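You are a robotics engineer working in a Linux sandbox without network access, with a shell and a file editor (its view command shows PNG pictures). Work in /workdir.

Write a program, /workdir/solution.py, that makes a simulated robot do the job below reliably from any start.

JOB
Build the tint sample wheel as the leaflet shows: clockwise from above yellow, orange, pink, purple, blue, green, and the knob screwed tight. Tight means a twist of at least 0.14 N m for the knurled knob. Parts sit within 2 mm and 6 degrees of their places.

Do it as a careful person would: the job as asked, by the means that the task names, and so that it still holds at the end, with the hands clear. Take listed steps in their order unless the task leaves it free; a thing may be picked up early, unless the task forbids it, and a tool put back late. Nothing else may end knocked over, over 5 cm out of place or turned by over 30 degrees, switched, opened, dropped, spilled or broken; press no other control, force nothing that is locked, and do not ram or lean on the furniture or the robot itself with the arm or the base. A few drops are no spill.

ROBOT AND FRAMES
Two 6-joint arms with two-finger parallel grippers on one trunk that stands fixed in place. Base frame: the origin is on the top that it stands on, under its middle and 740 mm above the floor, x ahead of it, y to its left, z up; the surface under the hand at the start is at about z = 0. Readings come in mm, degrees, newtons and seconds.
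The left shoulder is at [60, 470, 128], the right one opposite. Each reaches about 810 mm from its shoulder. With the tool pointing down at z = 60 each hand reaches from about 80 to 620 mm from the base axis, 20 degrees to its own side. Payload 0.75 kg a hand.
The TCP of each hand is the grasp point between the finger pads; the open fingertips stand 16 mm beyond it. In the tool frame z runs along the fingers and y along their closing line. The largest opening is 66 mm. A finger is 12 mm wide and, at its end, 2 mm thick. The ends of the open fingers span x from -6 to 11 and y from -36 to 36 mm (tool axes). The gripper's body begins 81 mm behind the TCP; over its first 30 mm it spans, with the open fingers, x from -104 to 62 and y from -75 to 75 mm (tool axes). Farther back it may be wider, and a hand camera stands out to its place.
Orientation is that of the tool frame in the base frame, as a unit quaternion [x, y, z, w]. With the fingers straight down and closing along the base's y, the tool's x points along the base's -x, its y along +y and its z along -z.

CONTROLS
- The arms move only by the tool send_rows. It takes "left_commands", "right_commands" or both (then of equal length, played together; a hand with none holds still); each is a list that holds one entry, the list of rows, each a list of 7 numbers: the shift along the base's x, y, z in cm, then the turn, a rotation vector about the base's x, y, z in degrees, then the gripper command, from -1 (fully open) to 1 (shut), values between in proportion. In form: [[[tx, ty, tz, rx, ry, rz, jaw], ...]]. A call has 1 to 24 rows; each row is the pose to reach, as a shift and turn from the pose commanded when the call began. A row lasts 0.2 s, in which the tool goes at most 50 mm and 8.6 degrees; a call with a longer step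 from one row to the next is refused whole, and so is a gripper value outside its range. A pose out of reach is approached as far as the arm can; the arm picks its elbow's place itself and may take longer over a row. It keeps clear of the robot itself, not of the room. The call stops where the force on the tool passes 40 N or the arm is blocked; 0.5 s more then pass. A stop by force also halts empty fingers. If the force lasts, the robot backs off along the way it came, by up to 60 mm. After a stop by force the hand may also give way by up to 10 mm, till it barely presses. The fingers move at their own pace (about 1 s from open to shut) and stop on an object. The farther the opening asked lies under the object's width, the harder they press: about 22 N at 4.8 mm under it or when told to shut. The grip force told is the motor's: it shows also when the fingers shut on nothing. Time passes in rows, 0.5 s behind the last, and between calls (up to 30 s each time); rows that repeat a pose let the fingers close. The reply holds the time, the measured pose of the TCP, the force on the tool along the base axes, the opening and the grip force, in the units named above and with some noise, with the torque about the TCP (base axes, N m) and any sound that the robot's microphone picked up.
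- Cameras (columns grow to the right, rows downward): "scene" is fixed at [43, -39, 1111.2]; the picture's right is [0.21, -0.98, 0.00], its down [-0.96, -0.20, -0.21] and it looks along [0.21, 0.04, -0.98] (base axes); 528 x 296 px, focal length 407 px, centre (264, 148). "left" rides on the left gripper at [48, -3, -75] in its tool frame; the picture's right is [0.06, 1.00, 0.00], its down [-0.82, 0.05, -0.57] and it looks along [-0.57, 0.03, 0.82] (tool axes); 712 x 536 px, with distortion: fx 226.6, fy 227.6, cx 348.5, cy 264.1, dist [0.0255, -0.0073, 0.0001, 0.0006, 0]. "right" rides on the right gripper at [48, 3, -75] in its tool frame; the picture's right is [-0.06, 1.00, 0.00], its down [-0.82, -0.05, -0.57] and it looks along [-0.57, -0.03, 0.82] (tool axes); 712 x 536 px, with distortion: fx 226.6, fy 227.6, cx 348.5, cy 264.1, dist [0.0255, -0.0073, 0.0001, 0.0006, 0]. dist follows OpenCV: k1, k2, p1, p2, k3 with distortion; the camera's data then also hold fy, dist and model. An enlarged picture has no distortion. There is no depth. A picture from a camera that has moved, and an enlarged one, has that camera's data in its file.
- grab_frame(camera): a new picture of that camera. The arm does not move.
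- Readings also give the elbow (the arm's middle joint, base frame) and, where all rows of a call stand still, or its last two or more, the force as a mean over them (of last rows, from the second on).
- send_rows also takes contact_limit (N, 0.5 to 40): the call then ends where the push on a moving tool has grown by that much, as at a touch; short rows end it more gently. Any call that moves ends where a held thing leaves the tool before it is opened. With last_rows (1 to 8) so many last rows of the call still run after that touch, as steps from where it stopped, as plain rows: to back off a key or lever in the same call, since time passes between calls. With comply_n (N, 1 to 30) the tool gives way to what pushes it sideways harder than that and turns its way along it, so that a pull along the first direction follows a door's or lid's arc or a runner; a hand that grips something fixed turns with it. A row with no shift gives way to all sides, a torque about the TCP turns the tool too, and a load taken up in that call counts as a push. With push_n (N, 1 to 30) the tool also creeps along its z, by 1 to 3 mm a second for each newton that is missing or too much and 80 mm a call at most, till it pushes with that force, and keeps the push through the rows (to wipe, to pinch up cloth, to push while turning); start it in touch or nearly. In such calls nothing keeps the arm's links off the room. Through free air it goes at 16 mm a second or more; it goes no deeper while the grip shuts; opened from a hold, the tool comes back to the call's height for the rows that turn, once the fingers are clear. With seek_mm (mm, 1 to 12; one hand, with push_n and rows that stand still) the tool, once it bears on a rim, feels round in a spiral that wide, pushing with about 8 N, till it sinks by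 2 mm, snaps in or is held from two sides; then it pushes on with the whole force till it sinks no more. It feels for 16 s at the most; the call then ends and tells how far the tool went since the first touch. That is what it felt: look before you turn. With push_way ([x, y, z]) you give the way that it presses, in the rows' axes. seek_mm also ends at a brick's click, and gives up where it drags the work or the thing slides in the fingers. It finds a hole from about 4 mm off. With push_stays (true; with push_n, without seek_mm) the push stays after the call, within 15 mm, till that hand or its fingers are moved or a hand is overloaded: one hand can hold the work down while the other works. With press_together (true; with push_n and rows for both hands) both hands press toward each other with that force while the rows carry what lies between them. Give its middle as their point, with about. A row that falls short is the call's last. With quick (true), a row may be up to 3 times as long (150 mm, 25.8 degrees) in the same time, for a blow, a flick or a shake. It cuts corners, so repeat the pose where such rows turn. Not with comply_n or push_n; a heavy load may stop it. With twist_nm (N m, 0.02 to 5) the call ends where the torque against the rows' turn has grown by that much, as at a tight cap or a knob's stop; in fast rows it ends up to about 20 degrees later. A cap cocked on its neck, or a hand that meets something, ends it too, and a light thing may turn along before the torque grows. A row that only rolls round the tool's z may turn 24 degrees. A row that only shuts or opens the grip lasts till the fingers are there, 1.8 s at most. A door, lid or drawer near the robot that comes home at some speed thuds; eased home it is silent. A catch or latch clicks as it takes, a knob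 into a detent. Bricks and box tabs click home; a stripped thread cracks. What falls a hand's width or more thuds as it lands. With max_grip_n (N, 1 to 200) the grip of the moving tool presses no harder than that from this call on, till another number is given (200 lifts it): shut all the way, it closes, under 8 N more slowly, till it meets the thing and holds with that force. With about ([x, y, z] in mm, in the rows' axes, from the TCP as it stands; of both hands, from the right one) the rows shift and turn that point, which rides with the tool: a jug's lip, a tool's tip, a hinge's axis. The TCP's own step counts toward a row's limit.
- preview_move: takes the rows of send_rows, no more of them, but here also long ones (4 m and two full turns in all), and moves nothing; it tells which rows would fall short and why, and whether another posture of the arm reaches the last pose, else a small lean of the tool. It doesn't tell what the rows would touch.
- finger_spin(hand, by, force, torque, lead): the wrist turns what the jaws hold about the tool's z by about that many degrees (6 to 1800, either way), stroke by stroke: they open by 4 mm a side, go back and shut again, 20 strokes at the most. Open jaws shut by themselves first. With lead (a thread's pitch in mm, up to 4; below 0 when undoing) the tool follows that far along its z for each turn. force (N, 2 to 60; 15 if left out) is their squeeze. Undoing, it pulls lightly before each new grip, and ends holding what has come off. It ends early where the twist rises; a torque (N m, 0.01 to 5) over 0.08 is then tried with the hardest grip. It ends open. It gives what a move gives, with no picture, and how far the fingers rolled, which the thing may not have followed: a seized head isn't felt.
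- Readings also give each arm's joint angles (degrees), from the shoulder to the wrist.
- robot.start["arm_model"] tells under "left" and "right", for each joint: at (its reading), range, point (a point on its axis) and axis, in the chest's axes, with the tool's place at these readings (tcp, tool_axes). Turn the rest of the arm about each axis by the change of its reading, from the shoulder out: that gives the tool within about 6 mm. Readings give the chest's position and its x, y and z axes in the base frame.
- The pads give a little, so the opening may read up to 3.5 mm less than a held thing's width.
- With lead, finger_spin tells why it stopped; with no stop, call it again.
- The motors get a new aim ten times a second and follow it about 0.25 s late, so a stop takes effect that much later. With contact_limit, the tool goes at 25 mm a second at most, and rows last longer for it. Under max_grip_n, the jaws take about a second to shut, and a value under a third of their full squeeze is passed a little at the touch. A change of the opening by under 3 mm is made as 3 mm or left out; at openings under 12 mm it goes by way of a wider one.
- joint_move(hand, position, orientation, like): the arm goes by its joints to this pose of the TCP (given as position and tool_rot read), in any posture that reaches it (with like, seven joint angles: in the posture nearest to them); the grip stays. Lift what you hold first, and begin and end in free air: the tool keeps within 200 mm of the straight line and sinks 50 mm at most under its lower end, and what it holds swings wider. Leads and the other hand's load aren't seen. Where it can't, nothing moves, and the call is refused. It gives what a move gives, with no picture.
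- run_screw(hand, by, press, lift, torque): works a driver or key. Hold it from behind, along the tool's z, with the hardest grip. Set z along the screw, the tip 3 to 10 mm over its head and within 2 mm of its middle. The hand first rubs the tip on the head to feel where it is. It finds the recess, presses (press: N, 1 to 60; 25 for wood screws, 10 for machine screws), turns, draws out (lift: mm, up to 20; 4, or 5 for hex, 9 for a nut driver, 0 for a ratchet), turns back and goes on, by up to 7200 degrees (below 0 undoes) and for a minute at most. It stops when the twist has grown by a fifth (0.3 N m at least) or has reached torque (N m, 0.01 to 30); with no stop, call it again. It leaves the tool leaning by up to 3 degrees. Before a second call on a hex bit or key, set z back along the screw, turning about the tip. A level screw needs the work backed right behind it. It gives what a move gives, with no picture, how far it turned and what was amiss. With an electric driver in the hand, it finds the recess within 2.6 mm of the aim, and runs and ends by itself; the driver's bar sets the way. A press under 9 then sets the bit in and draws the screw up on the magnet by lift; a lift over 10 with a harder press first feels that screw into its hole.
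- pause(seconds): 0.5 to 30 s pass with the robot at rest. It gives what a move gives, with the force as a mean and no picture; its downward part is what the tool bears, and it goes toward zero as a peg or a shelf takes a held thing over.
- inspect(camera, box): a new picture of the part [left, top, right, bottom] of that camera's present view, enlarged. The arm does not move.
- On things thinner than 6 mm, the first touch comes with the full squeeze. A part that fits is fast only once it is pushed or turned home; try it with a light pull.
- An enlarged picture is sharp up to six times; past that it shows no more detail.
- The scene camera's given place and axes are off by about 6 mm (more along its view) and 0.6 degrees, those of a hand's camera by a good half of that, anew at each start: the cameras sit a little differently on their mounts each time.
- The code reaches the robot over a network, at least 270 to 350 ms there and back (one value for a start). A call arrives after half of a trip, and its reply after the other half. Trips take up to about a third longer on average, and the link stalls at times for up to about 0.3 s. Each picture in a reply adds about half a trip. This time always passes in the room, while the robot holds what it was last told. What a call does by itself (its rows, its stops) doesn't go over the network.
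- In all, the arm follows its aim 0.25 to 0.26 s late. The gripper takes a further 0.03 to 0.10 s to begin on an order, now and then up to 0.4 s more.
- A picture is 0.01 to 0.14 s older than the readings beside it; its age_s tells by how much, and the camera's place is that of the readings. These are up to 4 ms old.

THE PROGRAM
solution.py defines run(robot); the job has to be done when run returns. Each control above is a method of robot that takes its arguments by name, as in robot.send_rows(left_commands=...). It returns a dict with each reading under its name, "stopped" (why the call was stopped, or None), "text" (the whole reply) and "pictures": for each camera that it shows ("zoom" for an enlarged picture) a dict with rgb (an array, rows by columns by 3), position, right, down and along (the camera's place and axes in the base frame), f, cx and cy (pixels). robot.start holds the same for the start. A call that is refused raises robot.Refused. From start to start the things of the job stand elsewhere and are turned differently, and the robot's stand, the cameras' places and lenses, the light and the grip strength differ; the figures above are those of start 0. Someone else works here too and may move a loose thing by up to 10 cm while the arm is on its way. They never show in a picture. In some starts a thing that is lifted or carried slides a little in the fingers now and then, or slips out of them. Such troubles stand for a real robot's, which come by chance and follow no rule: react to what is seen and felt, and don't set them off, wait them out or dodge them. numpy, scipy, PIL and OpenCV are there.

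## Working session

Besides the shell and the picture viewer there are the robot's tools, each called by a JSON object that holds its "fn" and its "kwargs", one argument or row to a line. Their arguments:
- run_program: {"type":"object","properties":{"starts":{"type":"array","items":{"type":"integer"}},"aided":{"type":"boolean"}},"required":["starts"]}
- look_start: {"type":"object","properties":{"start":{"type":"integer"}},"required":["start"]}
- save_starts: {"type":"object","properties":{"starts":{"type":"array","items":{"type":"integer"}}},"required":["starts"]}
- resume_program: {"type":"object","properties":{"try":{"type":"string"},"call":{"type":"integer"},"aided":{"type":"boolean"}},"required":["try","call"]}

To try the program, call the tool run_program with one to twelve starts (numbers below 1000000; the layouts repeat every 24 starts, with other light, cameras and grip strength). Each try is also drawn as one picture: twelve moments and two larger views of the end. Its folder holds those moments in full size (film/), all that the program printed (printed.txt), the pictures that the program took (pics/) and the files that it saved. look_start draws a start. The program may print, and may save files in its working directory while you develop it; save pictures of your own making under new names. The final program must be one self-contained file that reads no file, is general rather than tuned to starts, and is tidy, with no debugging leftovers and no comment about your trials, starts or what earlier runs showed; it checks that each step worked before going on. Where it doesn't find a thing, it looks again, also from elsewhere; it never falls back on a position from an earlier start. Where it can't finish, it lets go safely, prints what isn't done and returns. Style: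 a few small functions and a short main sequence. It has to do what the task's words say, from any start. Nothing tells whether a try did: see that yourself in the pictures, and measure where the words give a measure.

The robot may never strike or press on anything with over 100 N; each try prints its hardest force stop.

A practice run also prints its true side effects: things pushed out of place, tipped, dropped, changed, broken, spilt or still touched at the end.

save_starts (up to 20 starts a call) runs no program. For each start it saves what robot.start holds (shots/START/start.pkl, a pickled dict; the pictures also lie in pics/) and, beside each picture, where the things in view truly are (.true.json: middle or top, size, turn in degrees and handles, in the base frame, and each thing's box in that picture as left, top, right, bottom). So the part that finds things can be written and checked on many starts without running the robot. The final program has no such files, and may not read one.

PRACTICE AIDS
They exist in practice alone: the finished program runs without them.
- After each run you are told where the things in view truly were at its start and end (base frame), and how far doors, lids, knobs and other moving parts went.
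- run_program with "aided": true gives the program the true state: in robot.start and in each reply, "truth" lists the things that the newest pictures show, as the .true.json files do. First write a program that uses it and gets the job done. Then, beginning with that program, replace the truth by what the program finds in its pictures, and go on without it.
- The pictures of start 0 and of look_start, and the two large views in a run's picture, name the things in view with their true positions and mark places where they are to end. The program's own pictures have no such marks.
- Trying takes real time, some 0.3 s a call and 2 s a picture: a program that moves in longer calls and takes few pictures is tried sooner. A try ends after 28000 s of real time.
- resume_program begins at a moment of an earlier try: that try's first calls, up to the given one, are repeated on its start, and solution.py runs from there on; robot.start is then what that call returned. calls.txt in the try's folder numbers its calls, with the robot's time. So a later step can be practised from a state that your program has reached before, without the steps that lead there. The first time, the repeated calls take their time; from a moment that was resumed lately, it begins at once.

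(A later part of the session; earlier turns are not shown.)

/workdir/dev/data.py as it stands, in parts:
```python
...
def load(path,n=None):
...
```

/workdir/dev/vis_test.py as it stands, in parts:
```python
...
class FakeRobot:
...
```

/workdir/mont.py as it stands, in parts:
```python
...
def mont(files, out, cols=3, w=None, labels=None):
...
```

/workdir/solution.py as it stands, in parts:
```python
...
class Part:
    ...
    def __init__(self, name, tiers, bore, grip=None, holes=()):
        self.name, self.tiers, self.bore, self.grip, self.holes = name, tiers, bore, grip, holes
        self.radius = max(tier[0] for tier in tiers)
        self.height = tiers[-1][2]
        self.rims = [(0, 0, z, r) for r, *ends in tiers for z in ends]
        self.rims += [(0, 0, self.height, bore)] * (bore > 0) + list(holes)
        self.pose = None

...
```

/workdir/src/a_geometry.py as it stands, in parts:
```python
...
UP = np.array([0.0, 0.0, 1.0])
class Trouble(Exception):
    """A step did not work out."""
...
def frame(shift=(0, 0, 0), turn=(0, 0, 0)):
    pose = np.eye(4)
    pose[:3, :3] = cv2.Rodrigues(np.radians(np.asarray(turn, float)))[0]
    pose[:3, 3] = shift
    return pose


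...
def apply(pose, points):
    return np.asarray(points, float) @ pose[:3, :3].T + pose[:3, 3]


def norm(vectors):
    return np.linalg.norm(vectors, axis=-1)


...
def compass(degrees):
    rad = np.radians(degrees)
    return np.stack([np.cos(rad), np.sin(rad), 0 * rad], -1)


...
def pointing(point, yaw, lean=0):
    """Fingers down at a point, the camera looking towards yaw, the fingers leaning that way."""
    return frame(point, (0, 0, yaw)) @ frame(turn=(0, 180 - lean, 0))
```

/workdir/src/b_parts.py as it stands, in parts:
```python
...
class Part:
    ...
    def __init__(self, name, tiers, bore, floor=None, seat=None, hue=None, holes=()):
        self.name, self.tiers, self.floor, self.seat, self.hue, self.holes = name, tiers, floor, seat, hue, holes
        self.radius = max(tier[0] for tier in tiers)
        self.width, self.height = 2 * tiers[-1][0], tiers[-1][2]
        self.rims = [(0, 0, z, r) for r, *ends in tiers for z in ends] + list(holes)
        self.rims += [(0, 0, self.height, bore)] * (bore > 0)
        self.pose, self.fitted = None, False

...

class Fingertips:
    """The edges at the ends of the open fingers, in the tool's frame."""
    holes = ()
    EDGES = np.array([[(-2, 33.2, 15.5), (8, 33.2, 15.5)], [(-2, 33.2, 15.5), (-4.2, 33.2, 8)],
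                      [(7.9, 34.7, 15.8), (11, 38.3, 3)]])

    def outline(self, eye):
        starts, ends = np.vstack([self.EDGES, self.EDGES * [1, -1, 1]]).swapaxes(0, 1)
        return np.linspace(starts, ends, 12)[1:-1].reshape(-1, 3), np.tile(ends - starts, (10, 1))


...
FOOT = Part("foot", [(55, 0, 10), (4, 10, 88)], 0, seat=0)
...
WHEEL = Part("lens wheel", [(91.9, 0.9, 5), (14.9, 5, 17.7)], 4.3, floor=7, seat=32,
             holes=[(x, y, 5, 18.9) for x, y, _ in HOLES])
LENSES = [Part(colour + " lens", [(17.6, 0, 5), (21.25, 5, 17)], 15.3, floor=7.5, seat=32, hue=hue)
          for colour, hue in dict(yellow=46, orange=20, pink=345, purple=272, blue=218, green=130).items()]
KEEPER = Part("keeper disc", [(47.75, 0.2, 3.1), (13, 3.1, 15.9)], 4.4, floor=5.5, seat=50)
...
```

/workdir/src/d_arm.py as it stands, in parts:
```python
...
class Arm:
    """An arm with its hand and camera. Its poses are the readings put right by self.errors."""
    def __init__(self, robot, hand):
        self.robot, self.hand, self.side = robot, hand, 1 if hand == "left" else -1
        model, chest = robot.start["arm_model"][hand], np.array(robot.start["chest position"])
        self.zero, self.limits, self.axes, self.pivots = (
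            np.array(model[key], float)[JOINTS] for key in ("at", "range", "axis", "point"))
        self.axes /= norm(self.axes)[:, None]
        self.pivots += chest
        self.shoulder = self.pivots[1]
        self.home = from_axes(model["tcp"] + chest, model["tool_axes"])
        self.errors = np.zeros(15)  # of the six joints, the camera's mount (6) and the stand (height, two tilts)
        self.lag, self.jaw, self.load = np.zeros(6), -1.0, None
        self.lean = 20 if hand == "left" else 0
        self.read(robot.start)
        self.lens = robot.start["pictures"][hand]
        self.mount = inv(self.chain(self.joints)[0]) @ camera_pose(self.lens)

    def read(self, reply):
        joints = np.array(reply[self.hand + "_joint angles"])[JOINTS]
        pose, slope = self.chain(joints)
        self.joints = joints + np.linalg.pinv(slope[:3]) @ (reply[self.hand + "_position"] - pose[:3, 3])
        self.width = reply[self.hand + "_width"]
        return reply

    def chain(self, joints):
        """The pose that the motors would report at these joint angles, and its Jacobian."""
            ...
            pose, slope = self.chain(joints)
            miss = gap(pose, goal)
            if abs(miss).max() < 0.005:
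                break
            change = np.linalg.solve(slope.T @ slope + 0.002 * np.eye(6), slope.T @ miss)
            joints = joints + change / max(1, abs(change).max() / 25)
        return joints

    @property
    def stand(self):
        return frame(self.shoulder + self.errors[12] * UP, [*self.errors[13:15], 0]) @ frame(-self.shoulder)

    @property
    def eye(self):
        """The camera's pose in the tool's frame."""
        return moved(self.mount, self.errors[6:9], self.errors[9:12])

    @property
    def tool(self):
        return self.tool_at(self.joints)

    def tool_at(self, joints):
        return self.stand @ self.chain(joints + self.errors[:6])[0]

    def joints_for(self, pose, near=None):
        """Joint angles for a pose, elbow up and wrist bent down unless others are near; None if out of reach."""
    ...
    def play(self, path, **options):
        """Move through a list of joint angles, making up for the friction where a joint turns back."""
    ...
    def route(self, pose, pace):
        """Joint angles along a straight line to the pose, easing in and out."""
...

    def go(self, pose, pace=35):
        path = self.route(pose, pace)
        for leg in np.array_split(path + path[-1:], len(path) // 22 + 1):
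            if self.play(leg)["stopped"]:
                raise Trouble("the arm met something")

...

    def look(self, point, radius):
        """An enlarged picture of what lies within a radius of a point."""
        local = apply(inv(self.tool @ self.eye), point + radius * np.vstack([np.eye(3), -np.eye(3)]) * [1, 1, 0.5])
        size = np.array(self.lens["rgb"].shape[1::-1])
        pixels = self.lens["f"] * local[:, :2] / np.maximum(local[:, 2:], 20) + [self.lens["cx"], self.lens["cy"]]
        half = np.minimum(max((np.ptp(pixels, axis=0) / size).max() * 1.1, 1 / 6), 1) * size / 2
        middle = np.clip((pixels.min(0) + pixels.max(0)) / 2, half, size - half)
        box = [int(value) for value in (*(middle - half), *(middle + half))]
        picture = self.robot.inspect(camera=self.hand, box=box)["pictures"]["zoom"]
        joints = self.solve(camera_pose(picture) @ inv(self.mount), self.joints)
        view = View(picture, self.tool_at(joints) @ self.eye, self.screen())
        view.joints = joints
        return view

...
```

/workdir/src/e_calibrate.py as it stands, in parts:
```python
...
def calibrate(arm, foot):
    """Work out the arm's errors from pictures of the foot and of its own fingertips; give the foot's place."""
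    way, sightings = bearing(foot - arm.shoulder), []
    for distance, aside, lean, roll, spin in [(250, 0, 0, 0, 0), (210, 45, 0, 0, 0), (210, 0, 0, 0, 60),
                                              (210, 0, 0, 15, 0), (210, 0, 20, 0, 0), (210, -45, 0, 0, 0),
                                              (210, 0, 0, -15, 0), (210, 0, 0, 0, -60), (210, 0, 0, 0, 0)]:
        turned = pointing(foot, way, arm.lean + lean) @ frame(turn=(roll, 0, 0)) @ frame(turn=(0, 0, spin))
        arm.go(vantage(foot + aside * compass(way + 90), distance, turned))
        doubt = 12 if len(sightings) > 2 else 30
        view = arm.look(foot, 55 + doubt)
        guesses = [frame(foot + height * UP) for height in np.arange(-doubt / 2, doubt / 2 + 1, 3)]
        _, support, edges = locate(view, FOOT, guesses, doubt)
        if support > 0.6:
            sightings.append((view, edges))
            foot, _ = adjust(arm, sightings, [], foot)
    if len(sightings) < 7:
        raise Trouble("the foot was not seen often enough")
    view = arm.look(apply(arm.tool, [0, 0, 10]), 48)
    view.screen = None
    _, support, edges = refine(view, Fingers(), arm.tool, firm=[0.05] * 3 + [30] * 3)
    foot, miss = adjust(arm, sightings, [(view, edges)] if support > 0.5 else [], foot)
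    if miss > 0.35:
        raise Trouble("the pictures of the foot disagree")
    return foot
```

```bash
cd /workdir && cat dev/e5.py dev/data.py && sed -n 1,60p dev/vis_test.py && cat mont.py
```

```text
import pickle,traceback
np.set_printoptions(precision=2,suppress=True,linewidth=200)
LOG=open('log.txt','w')
def log(*a): print(*a,file=LOG,flush=True)
D=[];TAG=[''];TRUTH={}
_read=Arm.read
def read(s,r):
    for t in r.get('truth') or []: TRUTH[t['name']]=t
    s.reply=r
    return _read(s,r)
Arm.read=read
_look=Arm.look
def look(s,p,r):
    v=_look(s,p,r)
    D.append(dict(hand=s.hand,tag=TAG[0],pic=LAST[0]['pictures']['zoom'],joints=v.joints,read=s.joints,errors=s.errors.copy(),width=s.width,point=p,truth=dict(TRUTH)))
    return v
Arm.look=look
_adj=adjust
def adjust(arm,s,f,foot):
    o=_adj(arm,s,f,foot);log('adjust',len(s),len(f),arm.errors,o);return o
_refine=refine
LAST=[None]
class Spy:
    def __init__(s,r): s.r=r
    def __getattr__(s,k): return getattr(s.r,k)
    def inspect(s,**k):
        r=LAST[0]=s.r.inspect(**k)
        for t in r.get('truth') or []: TRUTH[t['name']]=t
        return r
def run(robot):
    robot=Spy(robot)
    A={h:Arm(robot,h) for h in('left','right')}
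    F=np.array([*TRUTH['wheel foot']['centre'][:2],0.]) if 'wheel foot' in TRUTH else np.array([334,-45,0.])
    try:
      for h in('left','right'):
        a=A[h];way=bearing(F-a.shoulder)
        TAG[0]='footover';a.go(vantage(np.array([334,-45,0.]),380,pointing(F,way,a.lean+15)));a.look(np.array([334,-45,0.]),150)
        if 'wheel foot' in TRUTH: F=np.array([*TRUTH['wheel foot']['centre'][:2],0.])
        TAG[0]='cal';f=calibrate(a,F);log('foot',f,F)
        for k in range(3):
            g=pointing(f+[10*k,-8*k,150],way,a.lean);a.go(moved(g,[-60*(k-1),50*a.side,20]));a.go(g);log('arrive',gap(a.tool,g))
            for dz in (8,16,22,27,32,32,32):
                gg=moved(g,[0,0,-dz]);a.nudge(gg);log('  step',dz,gap(a.tool,gg))
        TAG[0]='over'
        for sp in ([(190,190),(360,270)] if h=='left' else [(400,-330),(200,-330)]):
            p=np.array([*sp,0.]);a.go(vantage(p,400,pointing(p,0,5)));a.look(p,190)
        for n in (['spacer sleeve','lens wheel'] if h=='left' else ['blue sample lens','yellow sample lens','keeper disc','nylon washer','knurled knob']):
            TAG[0]=n
            if n not in TRUTH: continue
            R=TRUTH[n]['size'][0]/2
            for dist,yaw,lean in[(190,0,0),(160,0,0),(150,0,35),(160,70,-20),(170,-70,20)]:
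                c=np.array(TRUTH[n]['centre']);way=bearing(c-a.shoulder)
                try: a.go(vantage(c,dist+(80 if R>60 else 0),pointing(c,way+yaw,lean)));a.look(c,R+12)
                except Trouble as e: log(n,e)
            a.go(moved(a.tool,[0,0,60]))
        a.go(pointing([330,400*a.side,250],0))
    except Exception: log(traceback.format_exc());print(traceback.format_exc()[-300:])
    pickle.dump((D,{h:a.mount for h,a in A.items()},{k:v for k,v in robot.start.items()}),open('d.pkl','wb'))
exec(open('/workdir/dev/vis_test.py').read())
def load(path,n=None):
    D,M,st=pickle.load(open(path,'rb'))
    R=type('R',(),{'start':st})
    A={h:Arm(R,h) for h in M}
    for h in M: A[h].mount=M[h]
    fin={d['hand']:d['errors'] for d in D}
    def view(d,final=True):
        a=A[d['hand']];a.errors=fin[d['hand']] if final else d['errors'];a.joints=d['joints'];a.width=d['width']
        v=View(d['pic'],a.tool@a.eye,a.screen());v.joints=d['joints'];v.arm=a;v.tool=a.tool
        return v
    return D,view
import pickle,glob,sys,time
for _f in sorted(glob.glob('/workdir/src/*.py')): exec(compile(open(_f).read(),_f,'exec'))
from mont import mont
np.set_printoptions(precision=2,suppress=True,linewidth=200)
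class FakeRobot:
    def __init__(s,n): s.start=pickle.load(open(f'/workdir/shots/{n}/start.pkl','rb'))
def draw(view,part,pose,E=None,im=None,col=(255,0,0)):
    im=view.rgb.copy() if im is None else im
    if pose is not None:
        for u in view.pixels(apply(pose,view.outline(part,pose)[0])): cv2.circle(im,tuple(int(x) for x in u.round()),1,col,-1)
    if E is not None:
        for u in E[2]: cv2.circle(im,tuple(int(x) for x in u.round()),2,(0,255,0),-1)
    return im
import sys
from PIL import Image, ImageDraw
def mont(files, out, cols=3, w=None, labels=None):
    ims=[Image.open(f).convert('RGB') if isinstance(f,str) else Image.fromarray(f) for f in files]
    if w: ims=[i.resize((w,int(i.height*w/i.width)),Image.LANCZOS) for i in ims]
    W=max(i.width for i in ims);H=max(i.height for i in ims)
    rows=(len(ims)+cols-1)//cols
    M=Image.new('RGB',(W*cols,H*rows))
    d=ImageDraw.Draw(M)
    for k,i in enumerate(ims):
        M.paste(i,((k%cols)*W,(k//cols)*H))
        t=labels[k] if labels else (files[k] if isinstance(files[k],str) else str(k))
        d.text(((k%cols)*W+3,(k//cols)*H+3),str(t)[-40:],fill=(255,0,0))
    M.save(out)
if __name__=='__main__':
    mont(sys.argv[4:],sys.argv[1],int(sys.argv[2]),int(sys.argv[3]) or None)
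```

View /workdir/start0/pics/000_scene.png

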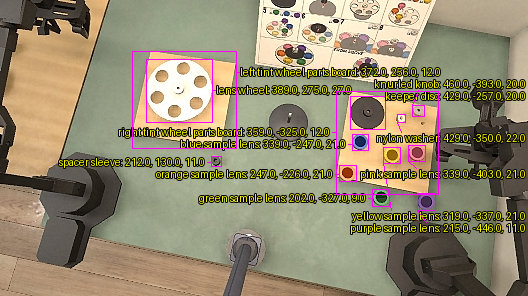

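```bash
cd /workdir && cat > /tmp/ov.py <<'E'
exec(open('/workdir/dev/data.py').read())
ims=[];lab=[]
for s in range(4):
    D,view=load(f'runs/013_start{s}/d.pkl')
    for d in D:
        if d['tag'] in('over','footover'):
            ims.append(d['pic']['rgb']);lab.append(f"{s} {d['hand']} {d['tag']} f={d['pic']['f']:.0f}")
print(len(ims),ims[0].shape)
mont(ims[:12],'pics/ov.png',4,450,lab)
E
python3 /tmp/ov.py; python3 - <<'E'
import json,glob
for n in range(12):
    T={}
    for f in glob.glob(f'/workdir/shots/{n}/pics/*.true.json'):
        j=json.load(open(f))
        for t in (j if isinstance(j,list) else j.get('things',j)): T[t['name']]=t
    if n==0: print(T['knurled knob'],T['nylon washer'], list(T))
E
```

```text
23 (539, 712, 3)
{'name': 'knurled knob', 'centre': [460.0, -393.0, 20.0], 'size': [28.0, 28.0, 15.0], 'yaw': -22.0, 'tilt': 0, 'foot_top_z': [12.0, 27.0]} {'name': 'nylon washer', 'centre': [429.0, -350.0, 22.0], 'size': [22.0, 22.0, 5.0], 'yaw': -90.0, 'tilt': 0, 'foot_top_z': [19.0, 24.0]} ['spacer sleeve', 'lens wheel', 'yellow sample lens', 'orange sample lens', 'pink sample lens', 'purple sample lens', 'blue sample lens', 'green sample lens', 'keeper disc', 'nylon washer', 'knurled knob', 'right tint wheel parts board', 'left tint wheel parts board']
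```

View /workdir/pics/ov.png

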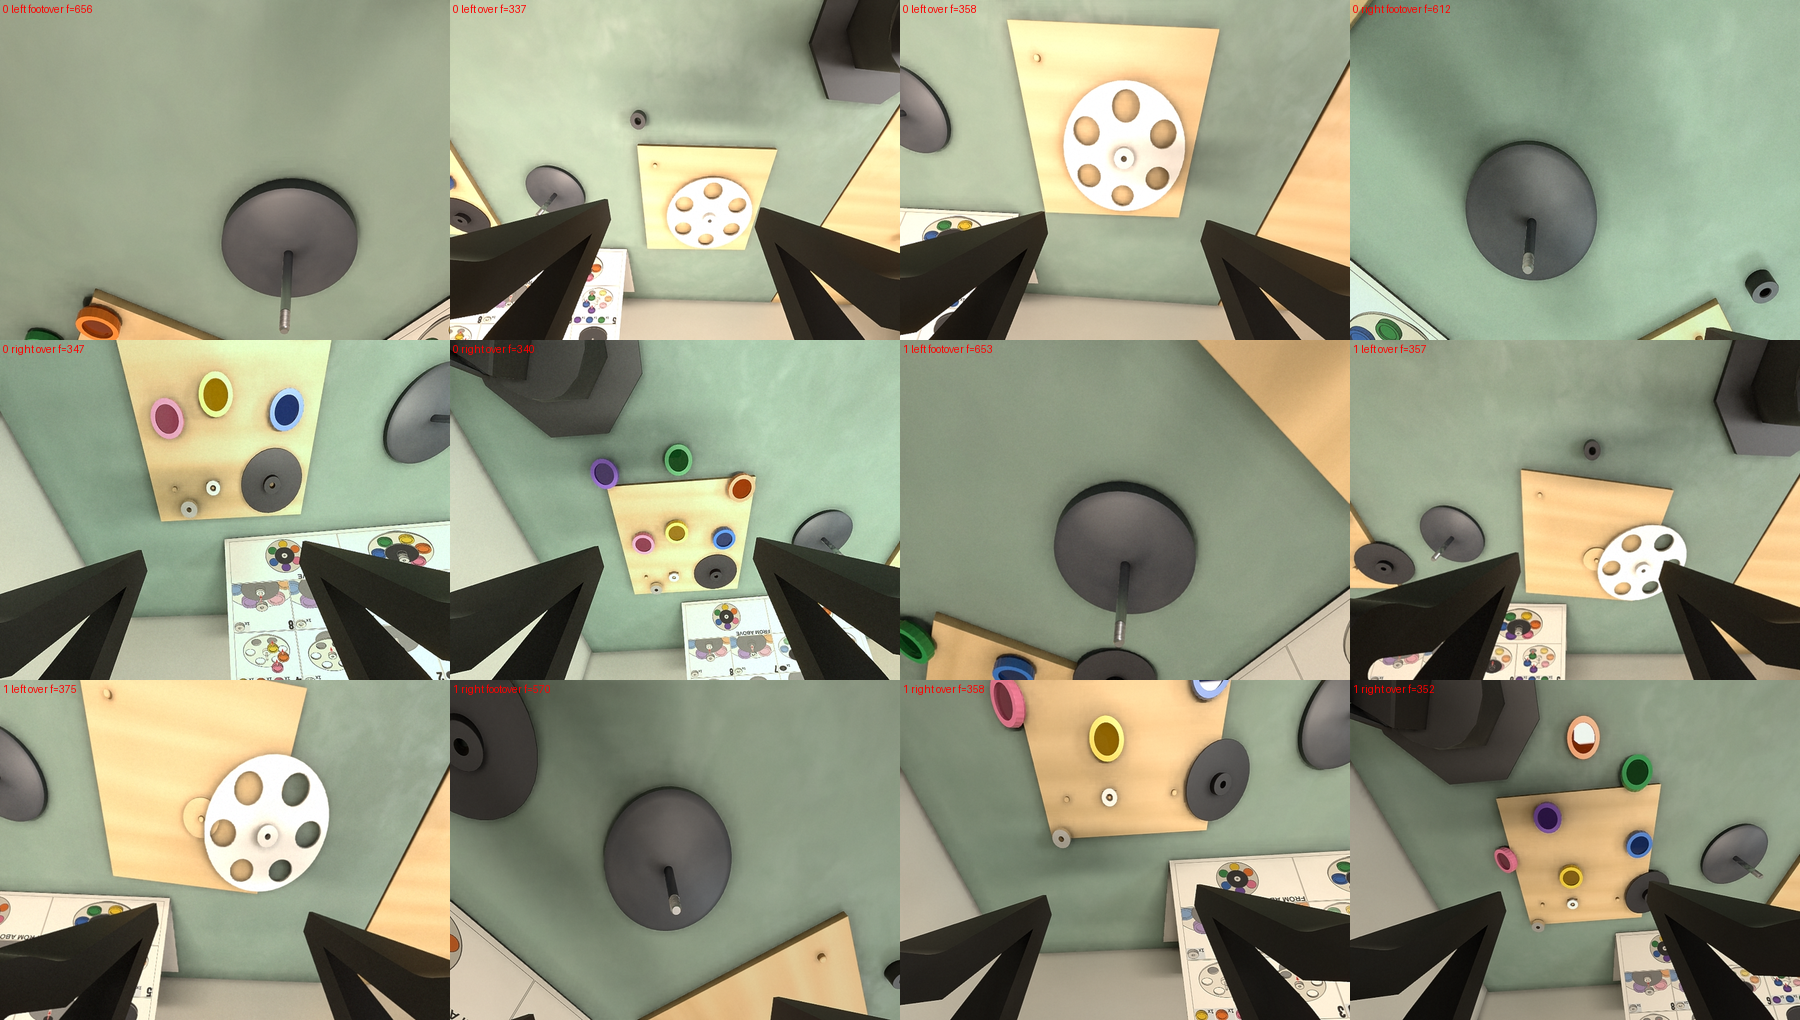

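```bash
cd /workdir && python3 - <<'E'
import json,glob
for n in range(12):
    T={}
    for f in glob.glob(f'/workdir/shots/{n}/pics/*.true.json'):
        j=json.load(open(f))
        for t in (j if isinstance(j,list) else j.get('things',j)): T[t['name']]=t
    print(n,' | '.join(f"{k.split()[0][:4]} {t['centre'][0]:.0f},{t['centre'][1]:.0f},{t['centre'][2]:.0f}"+(f" t{t['tilt']}" if t.get('tilt') else '') for k,t in T.items() if 'board' not in k))
E
python3 - <<'E'
import sys;sys.path.insert(0,'/workdir')
from mont import mont
mont([f'/workdir/shots/{n}/pics/'+sorted(f for f in __import__('os').listdir(f'/workdir/shots/{n}/pics') if f.endswith('scene.png'))[0] for n in range(12)],'/workdir/pics/sc.png',3)
E
```

```text
0 spac 212,130,11 | lens 389,275,27 | yell 319,-337,21 | oran 247,-226,21 | pink 339,-403,21 | purp 215,-446,11 t10 | blue 339,-247,21 | gree 202,-327,9 | keep 429,-257,20 | nylo 429,-350,22 | knur 460,-393,20
1 spac 163,205,11 | lens 365,323,21 t4 | yell 317,-347,21 | oran 125,-313,9 | pink 278,-459,17 t33 | purp 214,-374,21 | blue 267,-227,21 | gree 170,-240,15 t24 | keep 372,-194,19 t14 | nylo 379,-350,22 | knur 430,-431,20 | whee 309,-45,45
2 spac 167,176,12 t90 | lens 344,216,27 | yell 289,-325,21 | oran 217,-247,21 | pink 326,-395,21 | purp 201,-379,21 | blue 289,-247,21 | gree 135,-304,9 | keep 379,-257,20 | nylo 379,-350,22 | knur 395,-448,20 | whee 309,-45,45 | tint 579,-45,133
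3 spac 125,107,11 | lens 312,198,27 | yell 280,-339,21 | oran 201,-433,21 | pink 289,-403,21 | purp 187,-341,21 | blue 266,-192,17 t35 | gree 128,-264,9 | keep 401,-209,20 | nylo 379,-350,22 | knur 383,-465,14 t90 | red 223,829,29
4 spac 138,168,11 | lens 335,350,21 t4 | yell 242,-349,21 | oran 138,-301,9 | pink 292,-445,21 | purp 227,-270,21 | blue 294,-251,21 | gree 126,-220,9 | keep 384,-261,20 | nylo 384,-354,22 | knur 315,-387,20 | red 223,829,29
5 spac 222,186,12 t90 | lens 400,237,27 | yell 339,-325,21 | oran 244,-188,15 t25 | pink 454,-467,14 t22 | purp 188,-425,9 | blue 333,-207,21 | gree 206,-300,9 | keep 429,-257,20 | nylo 429,-350,22 | knur 402,-395,20 | whee 359,-45,45 | red 273,829,29
6 spac 230,103,12 t90 | lens 387,332,21 t4 | yell 354,-368,21 | oran 192,-210,9 | pink 308,-460,16 t31 | purp 199,-447,9 | blue 407,-462,15 t27 | gree 211,-305,9 | keep 429,-257,20 | nylo 429,-350,22 | knur 473,-360,20 | whee 359,-45,45 | tint 632,-58,133
7 spac 152,168,12 t90 | lens 316,372,21 t4 | yell 295,-394,21 | oran 118,-250,9 | pink 439,-431,15 t27 | purp 158,-358,9 | blue 290,-232,21 | gree 222,-228,21 | keep 393,-190,20 | nylo 382,-334,22 | knur 421,-308,20 | whee 309,-45,45
8 spac 248,264,23 | lens 381,280,27 | yell 299,-316,21 | oran 267,-247,21 | pink 378,-343,21 | purp 186,-279,9 | blue 346,-192,17 t35 | gree 170,-349,9 | keep 429,-257,20 | nylo 429,-350,22 | knur 475,-426,20 | whee 359,-45,45 | tint 628,-61,133
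9 spac 244,159,23 | lens 409,333,23 t3 | yell 330,-320,21 | oran 244,-296,21 | pink 371,-401,21 | purp 233,-446,16 t30 | blue 323,-243,21 | gree 168,-287,9 | keep 413,-244,20 | nylo 422,-337,22 | knur 482,-403,20 | whee 359,-45,45
10 spac 242,261,23 | lens 408,169,23 t3 | yell 339,-325,21 | oran 201,-205,9 | pink 346,-448,21 | purp 185,-315,9 | blue 305,-220,21 | gree 278,-431,21 | keep 429,-257,20 | nylo 429,-350,22 | knur 368,-395,20 | red 273,829,29 | whee 359,-45,45
11 spac 185,193,16 t34 | lens 339,251,27 | yell 442,-353,17 t34 | oran 151,-332,9 | pink 326,-437,21 | purp 231,-459,16 t32 | blue 276,-360,21 | gree 196,-215,21 | keep 379,-257,20 | nylo 379,-350,22 | knur 428,-443,20 | whee 309,-45,45 | red 223,829,29
```

```bash
cd /workdir && sed -i 's/Fingers(), arm.tool, firm=\[0.05\] \* 3 + \[30\] \* 3/Fingertips(), arm.tool, firm=[0.05] * 3 + [3] * 3/' src/e_calibrate.py && sed -i 's/pink=345/pink=349/; s/green=130/green=125/' src/b_parts.py && cat > /tmp/m.py <<'E'
exec(open('/workdir/dev/data.py').read())
a=Arm(FakeRobot(0),'right');print(a.limits.T,a.shoulder)
for lean in(-20,-10,0,10,20,40):
  print('lean',lean)
  for z in (30,80,135,180,230,280):
    row=[]
    for r in(110,135,160,200,250,300,400,500,540,585,620):
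        j=a.joints_for(pointing(a.shoulder*[1,1,0]+r*compass(50)+z*UP,50,lean))
        row.append('      -      ' if j is None else f'{j[1]:4.0f},{j[2]:3.0f},{j[4]:4.0f}')
    print(f'{z:3d}',' |'.join(row))
ims=[]
for s in (0,3):
    D,view=load(f'runs/013_start{s}/d.pkl')
    ims+=[d['pic']['rgb'] for d in D if d['tag']=='nylon washer'][1:5]
mont(ims,'pics/w.png',4,450)
E
python3 /tmp/m.py
```

```text
[[-175. -104.    2. -175. -105. -175.]
 [ 175.   70.  178.  175.  126.  175.]] [  60.1 -469.7  128. ]
lean -20
 30  -17,153,  64 | -12,148,  64 |  -8,143,  64 |  -1,136,  65 |   7,125,  68 |  15,114,  72 |  30, 87,  82 |  52, 48, 101 |      -       |      -       |      -      
 80  -26,147,  79 | -20,143,  77 | -15,139,  77 |  -8,131,  77 |   1,121,  78 |   9,110,  81 |  26, 84,  90 |  50, 41, 109 |      -       |      -       |      -      
135  -32,140,  92 | -26,136,  90 | -21,132,  89 | -13,125,  88 |  -4,115,  89 |   5,104,  91 |  23, 78,  99 |  53, 26, 121 |      -       |      -       |      -      
180  -34,132, 102 | -29,129, 100 | -24,125,  99 | -16,118,  97 |  -6,109,  97 |   3, 98,  99 |  22, 71, 107 |      -       |      -       |      -       |      -      
230  -35,123, 112 | -30,120, 110 | -25,116, 109 | -17,110, 107 |  -8,101, 107 |   2, 90, 108 |  23, 61, 117 |      -       |      -       |      -       |      -      
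280  -34,113, 121 | -29,110, 119 | -24,106, 118 | -17,100, 117 |  -7, 91, 117 |   2, 80, 118 |  26, 46, 129 |      -       |      -       |      -       |      -      
lean -10
 30  -27,158,  59 | -21,153,  57 | -16,149,  57 |  -8,142,  56 |   0,132,  58 |   8,121,  61 |  24, 96,  70 |  42, 64,  84 |  53, 43,  94 |      -       |      -      
 80  -35,151,  74 | -29,148,  72 | -23,144,  70 | -15,137,  69 |  -6,127,  69 |   3,117,  70 |  20, 93,  78 |  40, 58,  92 |  53, 34, 103 |      -       |      -      
135  -40,143,  88 | -34,139,  85 | -29,136,  83 | -20,130,  81 | -11,121,  80 |  -2,111,  81 |  17, 86,  87 |  39, 50, 102 |      -       |      -       |      -      
180  -42,135,  97 | -36,132,  95 | -31,128,  92 | -23,123,  90 | -13,114,  89 |  -4,104,  90 |  15, 80,  95 |  41, 38, 112 |      -       |      -       |      -      
230  -41,125, 107 | -36,122, 104 | -31,119, 102 | -24,114, 100 | -14,105,  99 |  -5, 96,  99 |  15, 70, 105 |      -       |      -       |      -       |      -      
280  -39,114, 115 | -35,112, 113 | -30,109, 111 | -23,103, 109 | -13, 95, 108 |  -4, 85, 109 |  17, 57, 115 |      -       |      -       |      -       |      -      
lean 0
 30  -37,163,  55 | -30,159,  51 | -24,155,  49 | -15,148,  47 |  -6,138,  48 |   2,128,  49 |  18,105,  57 |  35, 76,  69 |  43, 61,  76 |  58, 34,  88 |      -      
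 80  -46,155,  70 | -38,152,  66 | -32,149,  63 | -23,142,  60 | -13,133,  59 |  -4,124,  60 |  13,101,  65 |  32, 72,  76 |  41, 56,  83 |  60, 19, 101 |      -      
135  -49,146,  83 | -43,143,  80 | -37,140,  77 | -28,135,  73 | -18,126,  71 |  -8,117,  71 |  10, 95,  75 |  30, 65,  85 |  41, 46,  93 |      -       |      -      
180  -50,137,  92 | -44,135,  89 | -38,132,  86 | -30,127,  83 | -20,120,  80 | -10,111,  80 |   8, 89,  83 |  30, 56,  94 |  43, 32, 104 |      -       |      -      
230  -48,127, 101 | -43,125,  98 | -38,123,  96 | -30,118,  92 | -21,111,  90 | -11,102,  89 |   8, 80,  92 |  32, 42, 106 |      -       |      -       |      -      
280  -46,116, 109 | -41,114, 107 | -36,112, 105 | -29,107, 102 | -20,100, 100 | -11, 92,  99 |   9, 68, 103 |      -       |      -       |      -       |      -      
lean 10
 30  -49,168,  52 | -40,164,  46 | -32,161,  41 | -22,154,  38 | -12,145,  36 |  -3,136,  37 |  13,114,  43 |  29, 88,  53 |  36, 75,  59 |  46, 57,  67 |  58, 34,  78
 80  -56,159,  67 | -48,157,  61 | -41,154,  57 | -30,148,  52 | -19,140,  49 |  -9,131,  48 |   8,110,  52 |  25, 84,  61 |  33, 70,  67 |  44, 51,  75 |  60, 20,  90
135  -58,149,  79 | -52,147,  74 | -45,145,  70 | -35,140,  65 | -24,133,  62 | -14,124,  60 |   4,104,  62 |  22, 77,  70 |  31, 63,  76 |  44, 40,  86 |      -      
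180  -58,140,  87 | -52,139,  83 | -46,136,  80 | -37,132,  75 | -27,125,  71 | -17,117,  69 |   2, 98,  71 |  22, 70,  78 |  31, 54,  84 |  50, 20, 100 |      -      
230  -56,130,  95 | -50,129,  92 | -45,127,  89 | -37,123,  85 | -27,116,  81 | -18,109,  79 |   1, 89,  80 |  22, 59,  88 |  34, 40,  96 |      -       |      -      
280  -52,119, 103 | -48,118, 100 | -43,116,  97 | -36,112,  94 | -26,106,  90 | -17, 99,  89 |   2, 78,  90 |  26, 44, 100 |      -       |      -       |      -      
lean 20
 30  -64,172,  51 | -51,170,  41 | -41,167,  34 | -28,161,  28 | -16,152,  24 |  -7,143,  24 |   9,122,  29 |  24, 98,  38 |  31, 86,  43 |  39, 71,  50 |  47, 57,  56
 80  -68,163,  65 | -59,162,  57 | -50,159,  51 | -38,154,  44 | -25,147,  38 | -15,138,  37 |   3,118,  39 |  20, 94,  46 |  27, 83,  50 |  36, 67,  57 |  45, 51,  64
135  -68,153,  76 | -61,152,  69 | -54,150,  64 | -43,146,  57 | -31,139,  52 | -20,131,  49 |  -2,112,  49 |  16, 88,  55 |  24, 76,  60 |  34, 60,  66 |  44, 41,  74
180  -66,144,  83 | -60,143,  77 | -54,141,  73 | -44,138,  67 | -33,132,  62 | -23,124,  59 |  -4,106,  58 |  15, 82,  63 |  23, 70,  68 |  34, 51,  75 |  49, 25,  87
230  -63,133,  90 | -58,132,  85 | -53,131,  82 | -44,128,  76 | -34,122,  71 | -24,116,  68 |  -5, 98,  67 |  14, 73,  73 |  23, 59,  77 |  38, 35,  87 |      -      
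280  -59,122,  97 | -54,122,  93 | -50,120,  90 | -42,117,  85 | -33,112,  81 | -24,106,  78 |  -5, 88,  77 |  16, 61,  83 |  27, 44,  89 |      -       |      -      
lean 40
 30  -72,180, 111 | -83,181,  42 | -60,179,  21 | -37,174,   2 | -20,166,  -5 | -10,157,  -7 |   6,137,  -2 |  19,115,   6 |  25,105,  10 |  32, 92,  16 |  38, 82,  21
 80  -78,171, 127 | -84,171,  53 | -71,170,  41 | -52,167,  25 | -35,160,  14 | -22,152,   9 |  -3,134,   9 |  13,112,  15 |  20,102,  18 |  27, 90,  23 |  33, 79,  28
135  -77,160, 137 | -81,161,  61 | -72,160,  52 | -58,158,  41 | -43,152,  31 | -30,146,  25 |  -9,129,  21 |   8,107,  25 |  15, 98,  28 |  23, 85,  32 |  30, 74,  36
180  -75,151, 143 | -78,152,  66 | -71,151,  60 | -60,149,  50 | -46,145,  41 | -34,139,  35 | -13,123,  30 |   5,102,  33 |  12, 92,  35 |  21, 80,  40 |  28, 68,  44
230  -71,141, 150 | -74,141,  72 | -68,141,  67 | -58,139,  59 | -47,136,  51 | -36,130,  46 | -16,115,  40 |   3, 95,  42 |  10, 85,  44 |  20, 72,  49 |  28, 59,  53
280  -67,131, 156 | -69,131,  78 | -64,130,  74 | -56,129,  67 | -46,126,  60 | -36,121,  55 | -17,106,  50 |   2, 86,  52 |  10, 76,  54 |  20, 61,  59 |  30, 46,  64
```

View /workdir/pics/w.png

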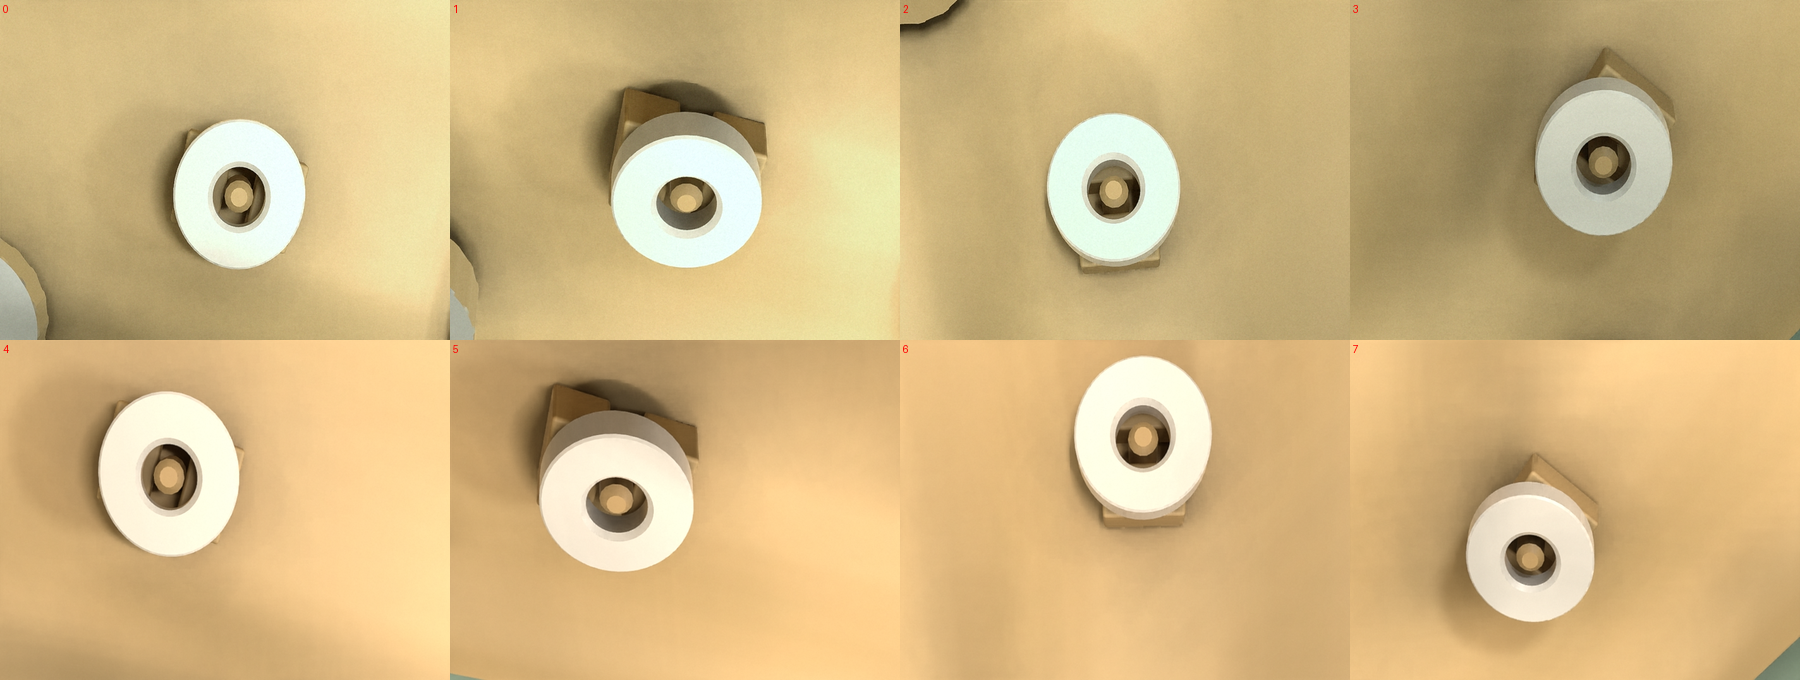

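```bash
cd /workdir && grep -v '^adjust' runs/013_start2/log.txt | tail -42; tail -4 runs/013_start2/calls.txt | cut -c1-400; grep -h arrive runs/013_start*/log.txt | head -24
```

```text
  step 32 [-0.4   0.7   0.4   0.2   0.22 -0.28]
arrive [ 1.27 -0.76  0.12  0.13 -0.35  0.06]
  step 8 [-1.86  0.15 -2.09  0.09  0.24 -0.17]
  step 16 [ 0.78  0.09  5.51  0.13 -0.52 -0.18]
  step 22 [ 0.5  -1.9   0.06 -0.49 -0.42 -0.16]
  step 27 [-0.19  1.5  -0.6   0.63 -0.21  0.21]
  step 32 [-2.21 -0.8  -0.97  0.1   0.29 -0.53]
  step 32 [ 0.59  0.51  0.4   0.46 -0.49 -0.24]
  step 32 [ 0.71 -0.58  0.61  0.1  -0.4   0.14]
foot [323.22 -43.37   0.  ] [309. -45.   0.]
arrive [ 0.77  1.36 -4.01  0.05  0.7  -0.09]
  step 8 [ 0.86 -0.99 -0.56  0.14  0.38 -0.05]
  step 16 [ 0.83  0.06  1.36  0.26  0.43 -0.65]
  step 22 [-0.07  0.63  0.25  0.34  0.73 -0.29]
  step 27 [ 0.12  0.09  0.19  0.08  0.87 -0.35]
  step 32 [ 0.01 -0.43 -0.57 -0.17  0.96 -0.35]
  step 32 [ 0.41 -0.14 -0.05 -0.11  0.91 -0.37]
  step 32 [ 0.01 -0.34  1.13 -0.16  1.05 -0.49]
arrive [ 0.73  2.52  0.75  0.45 -0.03 -0.18]
  step 8 [-0.99 -2.72 -1.62 -1.14  0.52  0.23]
  step 16 [ 0.51  0.14 -1.47 -0.07  0.19 -0.28]
  step 22 [ 0.59  0.1  -0.3  -0.17  0.25  0.01]
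  step 27 [-0.82  0.27 -0.66 -0.23  0.76 -0.05]
  step 32 [ 0.17  0.35 -0.07 -0.02  0.38 -0.14]
  step 32 [ 0.16  0.35  1.87  0.11  0.19 -0.09]
  step 32 [ 1.17  1.25  1.97  0.5  -0.07 -0.12]
arrive [ 1.55  1.96  2.96  0.42 -0.15  0.12]
  step 8 [-1.28 -1.26 -0.82 -0.62  0.55  0.08]
  step 16 [-0.3  -0.39 -2.66 -0.52  0.26 -0.17]
  step 22 [ 0.76  0.38 -0.21 -0.43 -0.03  0.08]
  step 27 [-0.34  0.36  0.5   0.12 -0.06  0.23]
  step 32 [ 0.64 -0.87  0.88 -0.17 -0.35 -0.13]
  step 32 [-0.45  1.43  0.98  0.49 -0.07  0.1 ]
  step 32 [ 0.75  0.63  0.88  0.28 -0.41  0.15]
Traceback (most recent call last):
  File "solution.py", line 502, in run
    p=np.array([*sp,0.]);a.go(vantage(p,400,pointing(p,0,5)));a.look(p,190)
                         ~~~~^^^^^^^^^^^^^^^^^^^^^^^^^^^^^^^^
  File "solution.py", line 362, in go
    raise Trouble("the arm met something")
<run_path>.Trouble: the arm met something

129 242.2 s send_rows
130 246.6 s send_rows
131 246.9 s inspect
132 250.4 s send_rows
arrive [-1.31 -0.79 -0.29 -0.21  0.42 -0.18]
arrive [ 1.06 -1.7  -2.08 -0.24  0.09 -0.05]
arrive [ 4.11 -1.13 -1.42  0.16 -0.37 -0.07]
arrive [ 0.29  1.18  1.72  0.6   0.1  -0.35]
arrive [ 0.68  3.67  0.05  0.19 -0.11  0.23]
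arrive [ 4.32  0.06  1.57 -0.09 -0.25 -0.22]
arrive [-0.79 -0.74  1.36 -0.11  0.54  0.21]
arrive [-0.38 -3.92 -0.76 -0.05 -0.02  0.31]
arrive [ 3.71 -0.22  0.14  0.01 -0.03  0.25]
arrive [ 2.39  1.17 -2.94  0.01  0.07 -0.63]
arrive [ 2.43  2.94  1.31  0.19  0.13 -0.4 ]
arrive [ 1.33  3.28  1.92  0.13 -0.28  0.51]
arrive [ 1.2   0.85 -0.99  0.24  0.54  0.19]
arrive [ 1.69 -2.33 -1.65 -0.11 -0.16  0.08]
arrive [ 1.27 -0.76  0.12  0.13 -0.35  0.06]
arrive [ 0.77  1.36 -4.01  0.05  0.7  -0.09]
arrive [ 0.73  2.52  0.75  0.45 -0.03 -0.18]
arrive [ 1.55  1.96  2.96  0.42 -0.15  0.12]
arrive [ 1.   -1.36  0.83 -0.4   0.42  0.29]
arrive [-1.27 -1.96 -1.54 -0.06  0.11  0.44]
arrive [ 4.4  -0.45 -1.67  0.1  -0.41 -0.32]
arrive [-1.16 -1.07 -4.81 -0.34  0.57 -0.13]
arrive [-0.89  3.9   0.37  0.14 -0.04 -0.01]
arrive [ 4.09  1.25  3.38 -0.15 -0.44 -0.1 ]
```

```bash
cd /workdir && python3 - <<'E'
import re
p='src/d_arm.py';s=open(p).read()
s=s.replace('''        self.lag, self.jaw, self.load = np.zeros(6), -1.0, None
''','''        self.shift = np.zeros(3)  # makes both arms agree on where the foot is
        self.lag, self.jaw, self.load, self.overviews = np.zeros(6), -1.0, None, []
''')
s=s.replace('''    @property
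    def stand(self):
        return frame(self.shoulder + self.errors[12] * UP, [*self.errors[13:15], 0]) @ frame(-self.shoulder)
''','''    @property
    def base(self):
        place = self.shoulder + self.shift + self.errors[12] * UP
        return frame(place, [*self.errors[13:15], 0]) @ frame(-self.shoulder)
''').replace('self.stand','self.base').replace('and the stand (height','and the base (height')
a=s.index('    def go(self');b=s.index('    def look(self')
s=s[:a]+'''    def follow(self, path):
        stopped = self.play(path)["stopped"]
        if stopped:
            raise Trouble(f"a move was cut short ({stopped})")

    def go(self, pose, pace=35):
        path = self.route(pose, pace)
        for leg in np.array_split(path + path[-1:], len(path) // 22 + 1):
            self.follow(leg)

    def bend(self, joints, tip, point):
        """Joint angles that bring a tip of the tool to a point without the two stickiest joints."""
        slope = np.linalg.pinv(self.chain(joints)[1][:3, 2:5], 0.03)
        for _ in range(4):
            joints = joints + np.r_[0, 0, slope @ (point - apply(self.tool_at(joints), tip)), 0]
        return joints

    def lower(self, goal, tip, height):
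        """Come down the last bit of height in steps that keep a tip in line; give the height left over."""
        point, pressed = apply(goal, tip), []
        self.go(self.tool_at(self.bend(self.joints_for(goal), tip, point + height * UP)))
        for _ in range(14):
            *aside, left = apply(self.tool, tip) - point
            if left < 0.7 or len(pressed) == 4:
                break
            step = min(left, 1.2 if norm(aside) > 0.9 else 3)
            aim = self.bend(self.joints, tip, point + (left - step) * UP)
            self.follow([(self.joints + aim) / 2, aim, aim])
            sunk = left - (apply(self.tool, tip) - point)[2]
            pressed = pressed + [step] if sunk < 0.4 else []
        return (apply(self.tool, tip) - point)[2]

    def open_to(self, width):
        self.jaw = float(np.clip(1 - width / 33, -1, 1))
        self.play([self.joints] * 2)

'''+s[b:]
open(p,'w').write(s)

p='src/b_parts.py';s=open(p).read()
s=s.replace('''class Fingertips:''','''class Stand:
    """The foot together with the parts that sit on it, turned as the wheel is."""

    def __init__(self):
        self.places, self.pose, self.home = {FOOT: np.zeros(3)}, None, None

    @property
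    def holes(self):
        return WHEEL in self.places

    def covers(self, eye, points, but=None):
        hidden = np.zeros(len(points), bool)
        for part, place in self.places.items():
            if part is not but:
                hidden |= part.covers(eye - place, points - place)
        return hidden

    def outline(self, eye):
        found = []
        for part, place in self.places.items():
            points, ways = part.outline(eye - place)
            seen = ~self.covers(eye, points + place, but=part)
            found.append((points[seen] + place, ways[seen]))
        return map(np.vstack, zip(*found))


class Fingertips:''')
s=s.replace("self.pose, self.fitted = None, False","self.pose = None")
s+="STAND = Stand()\n"
open(p,'w').write(s)
E
grep -n "screen" src/*.py
```

```text
src/c_view.py:8:    def __init__(self, picture, pose, screen=None):
src/c_view.py:9:        self.rgb, self.pose, self.screen = picture["rgb"], pose, screen
src/c_view.py:26:        return inside & ~self.screen(points) if self.screen else inside
src/d_arm.py:160:        view = View(picture, self.tool_at(joints) @ self.eye, self.screen())
src/d_arm.py:164:    def screen(self):
src/e_calibrate.py:44:    view.screen = None
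```

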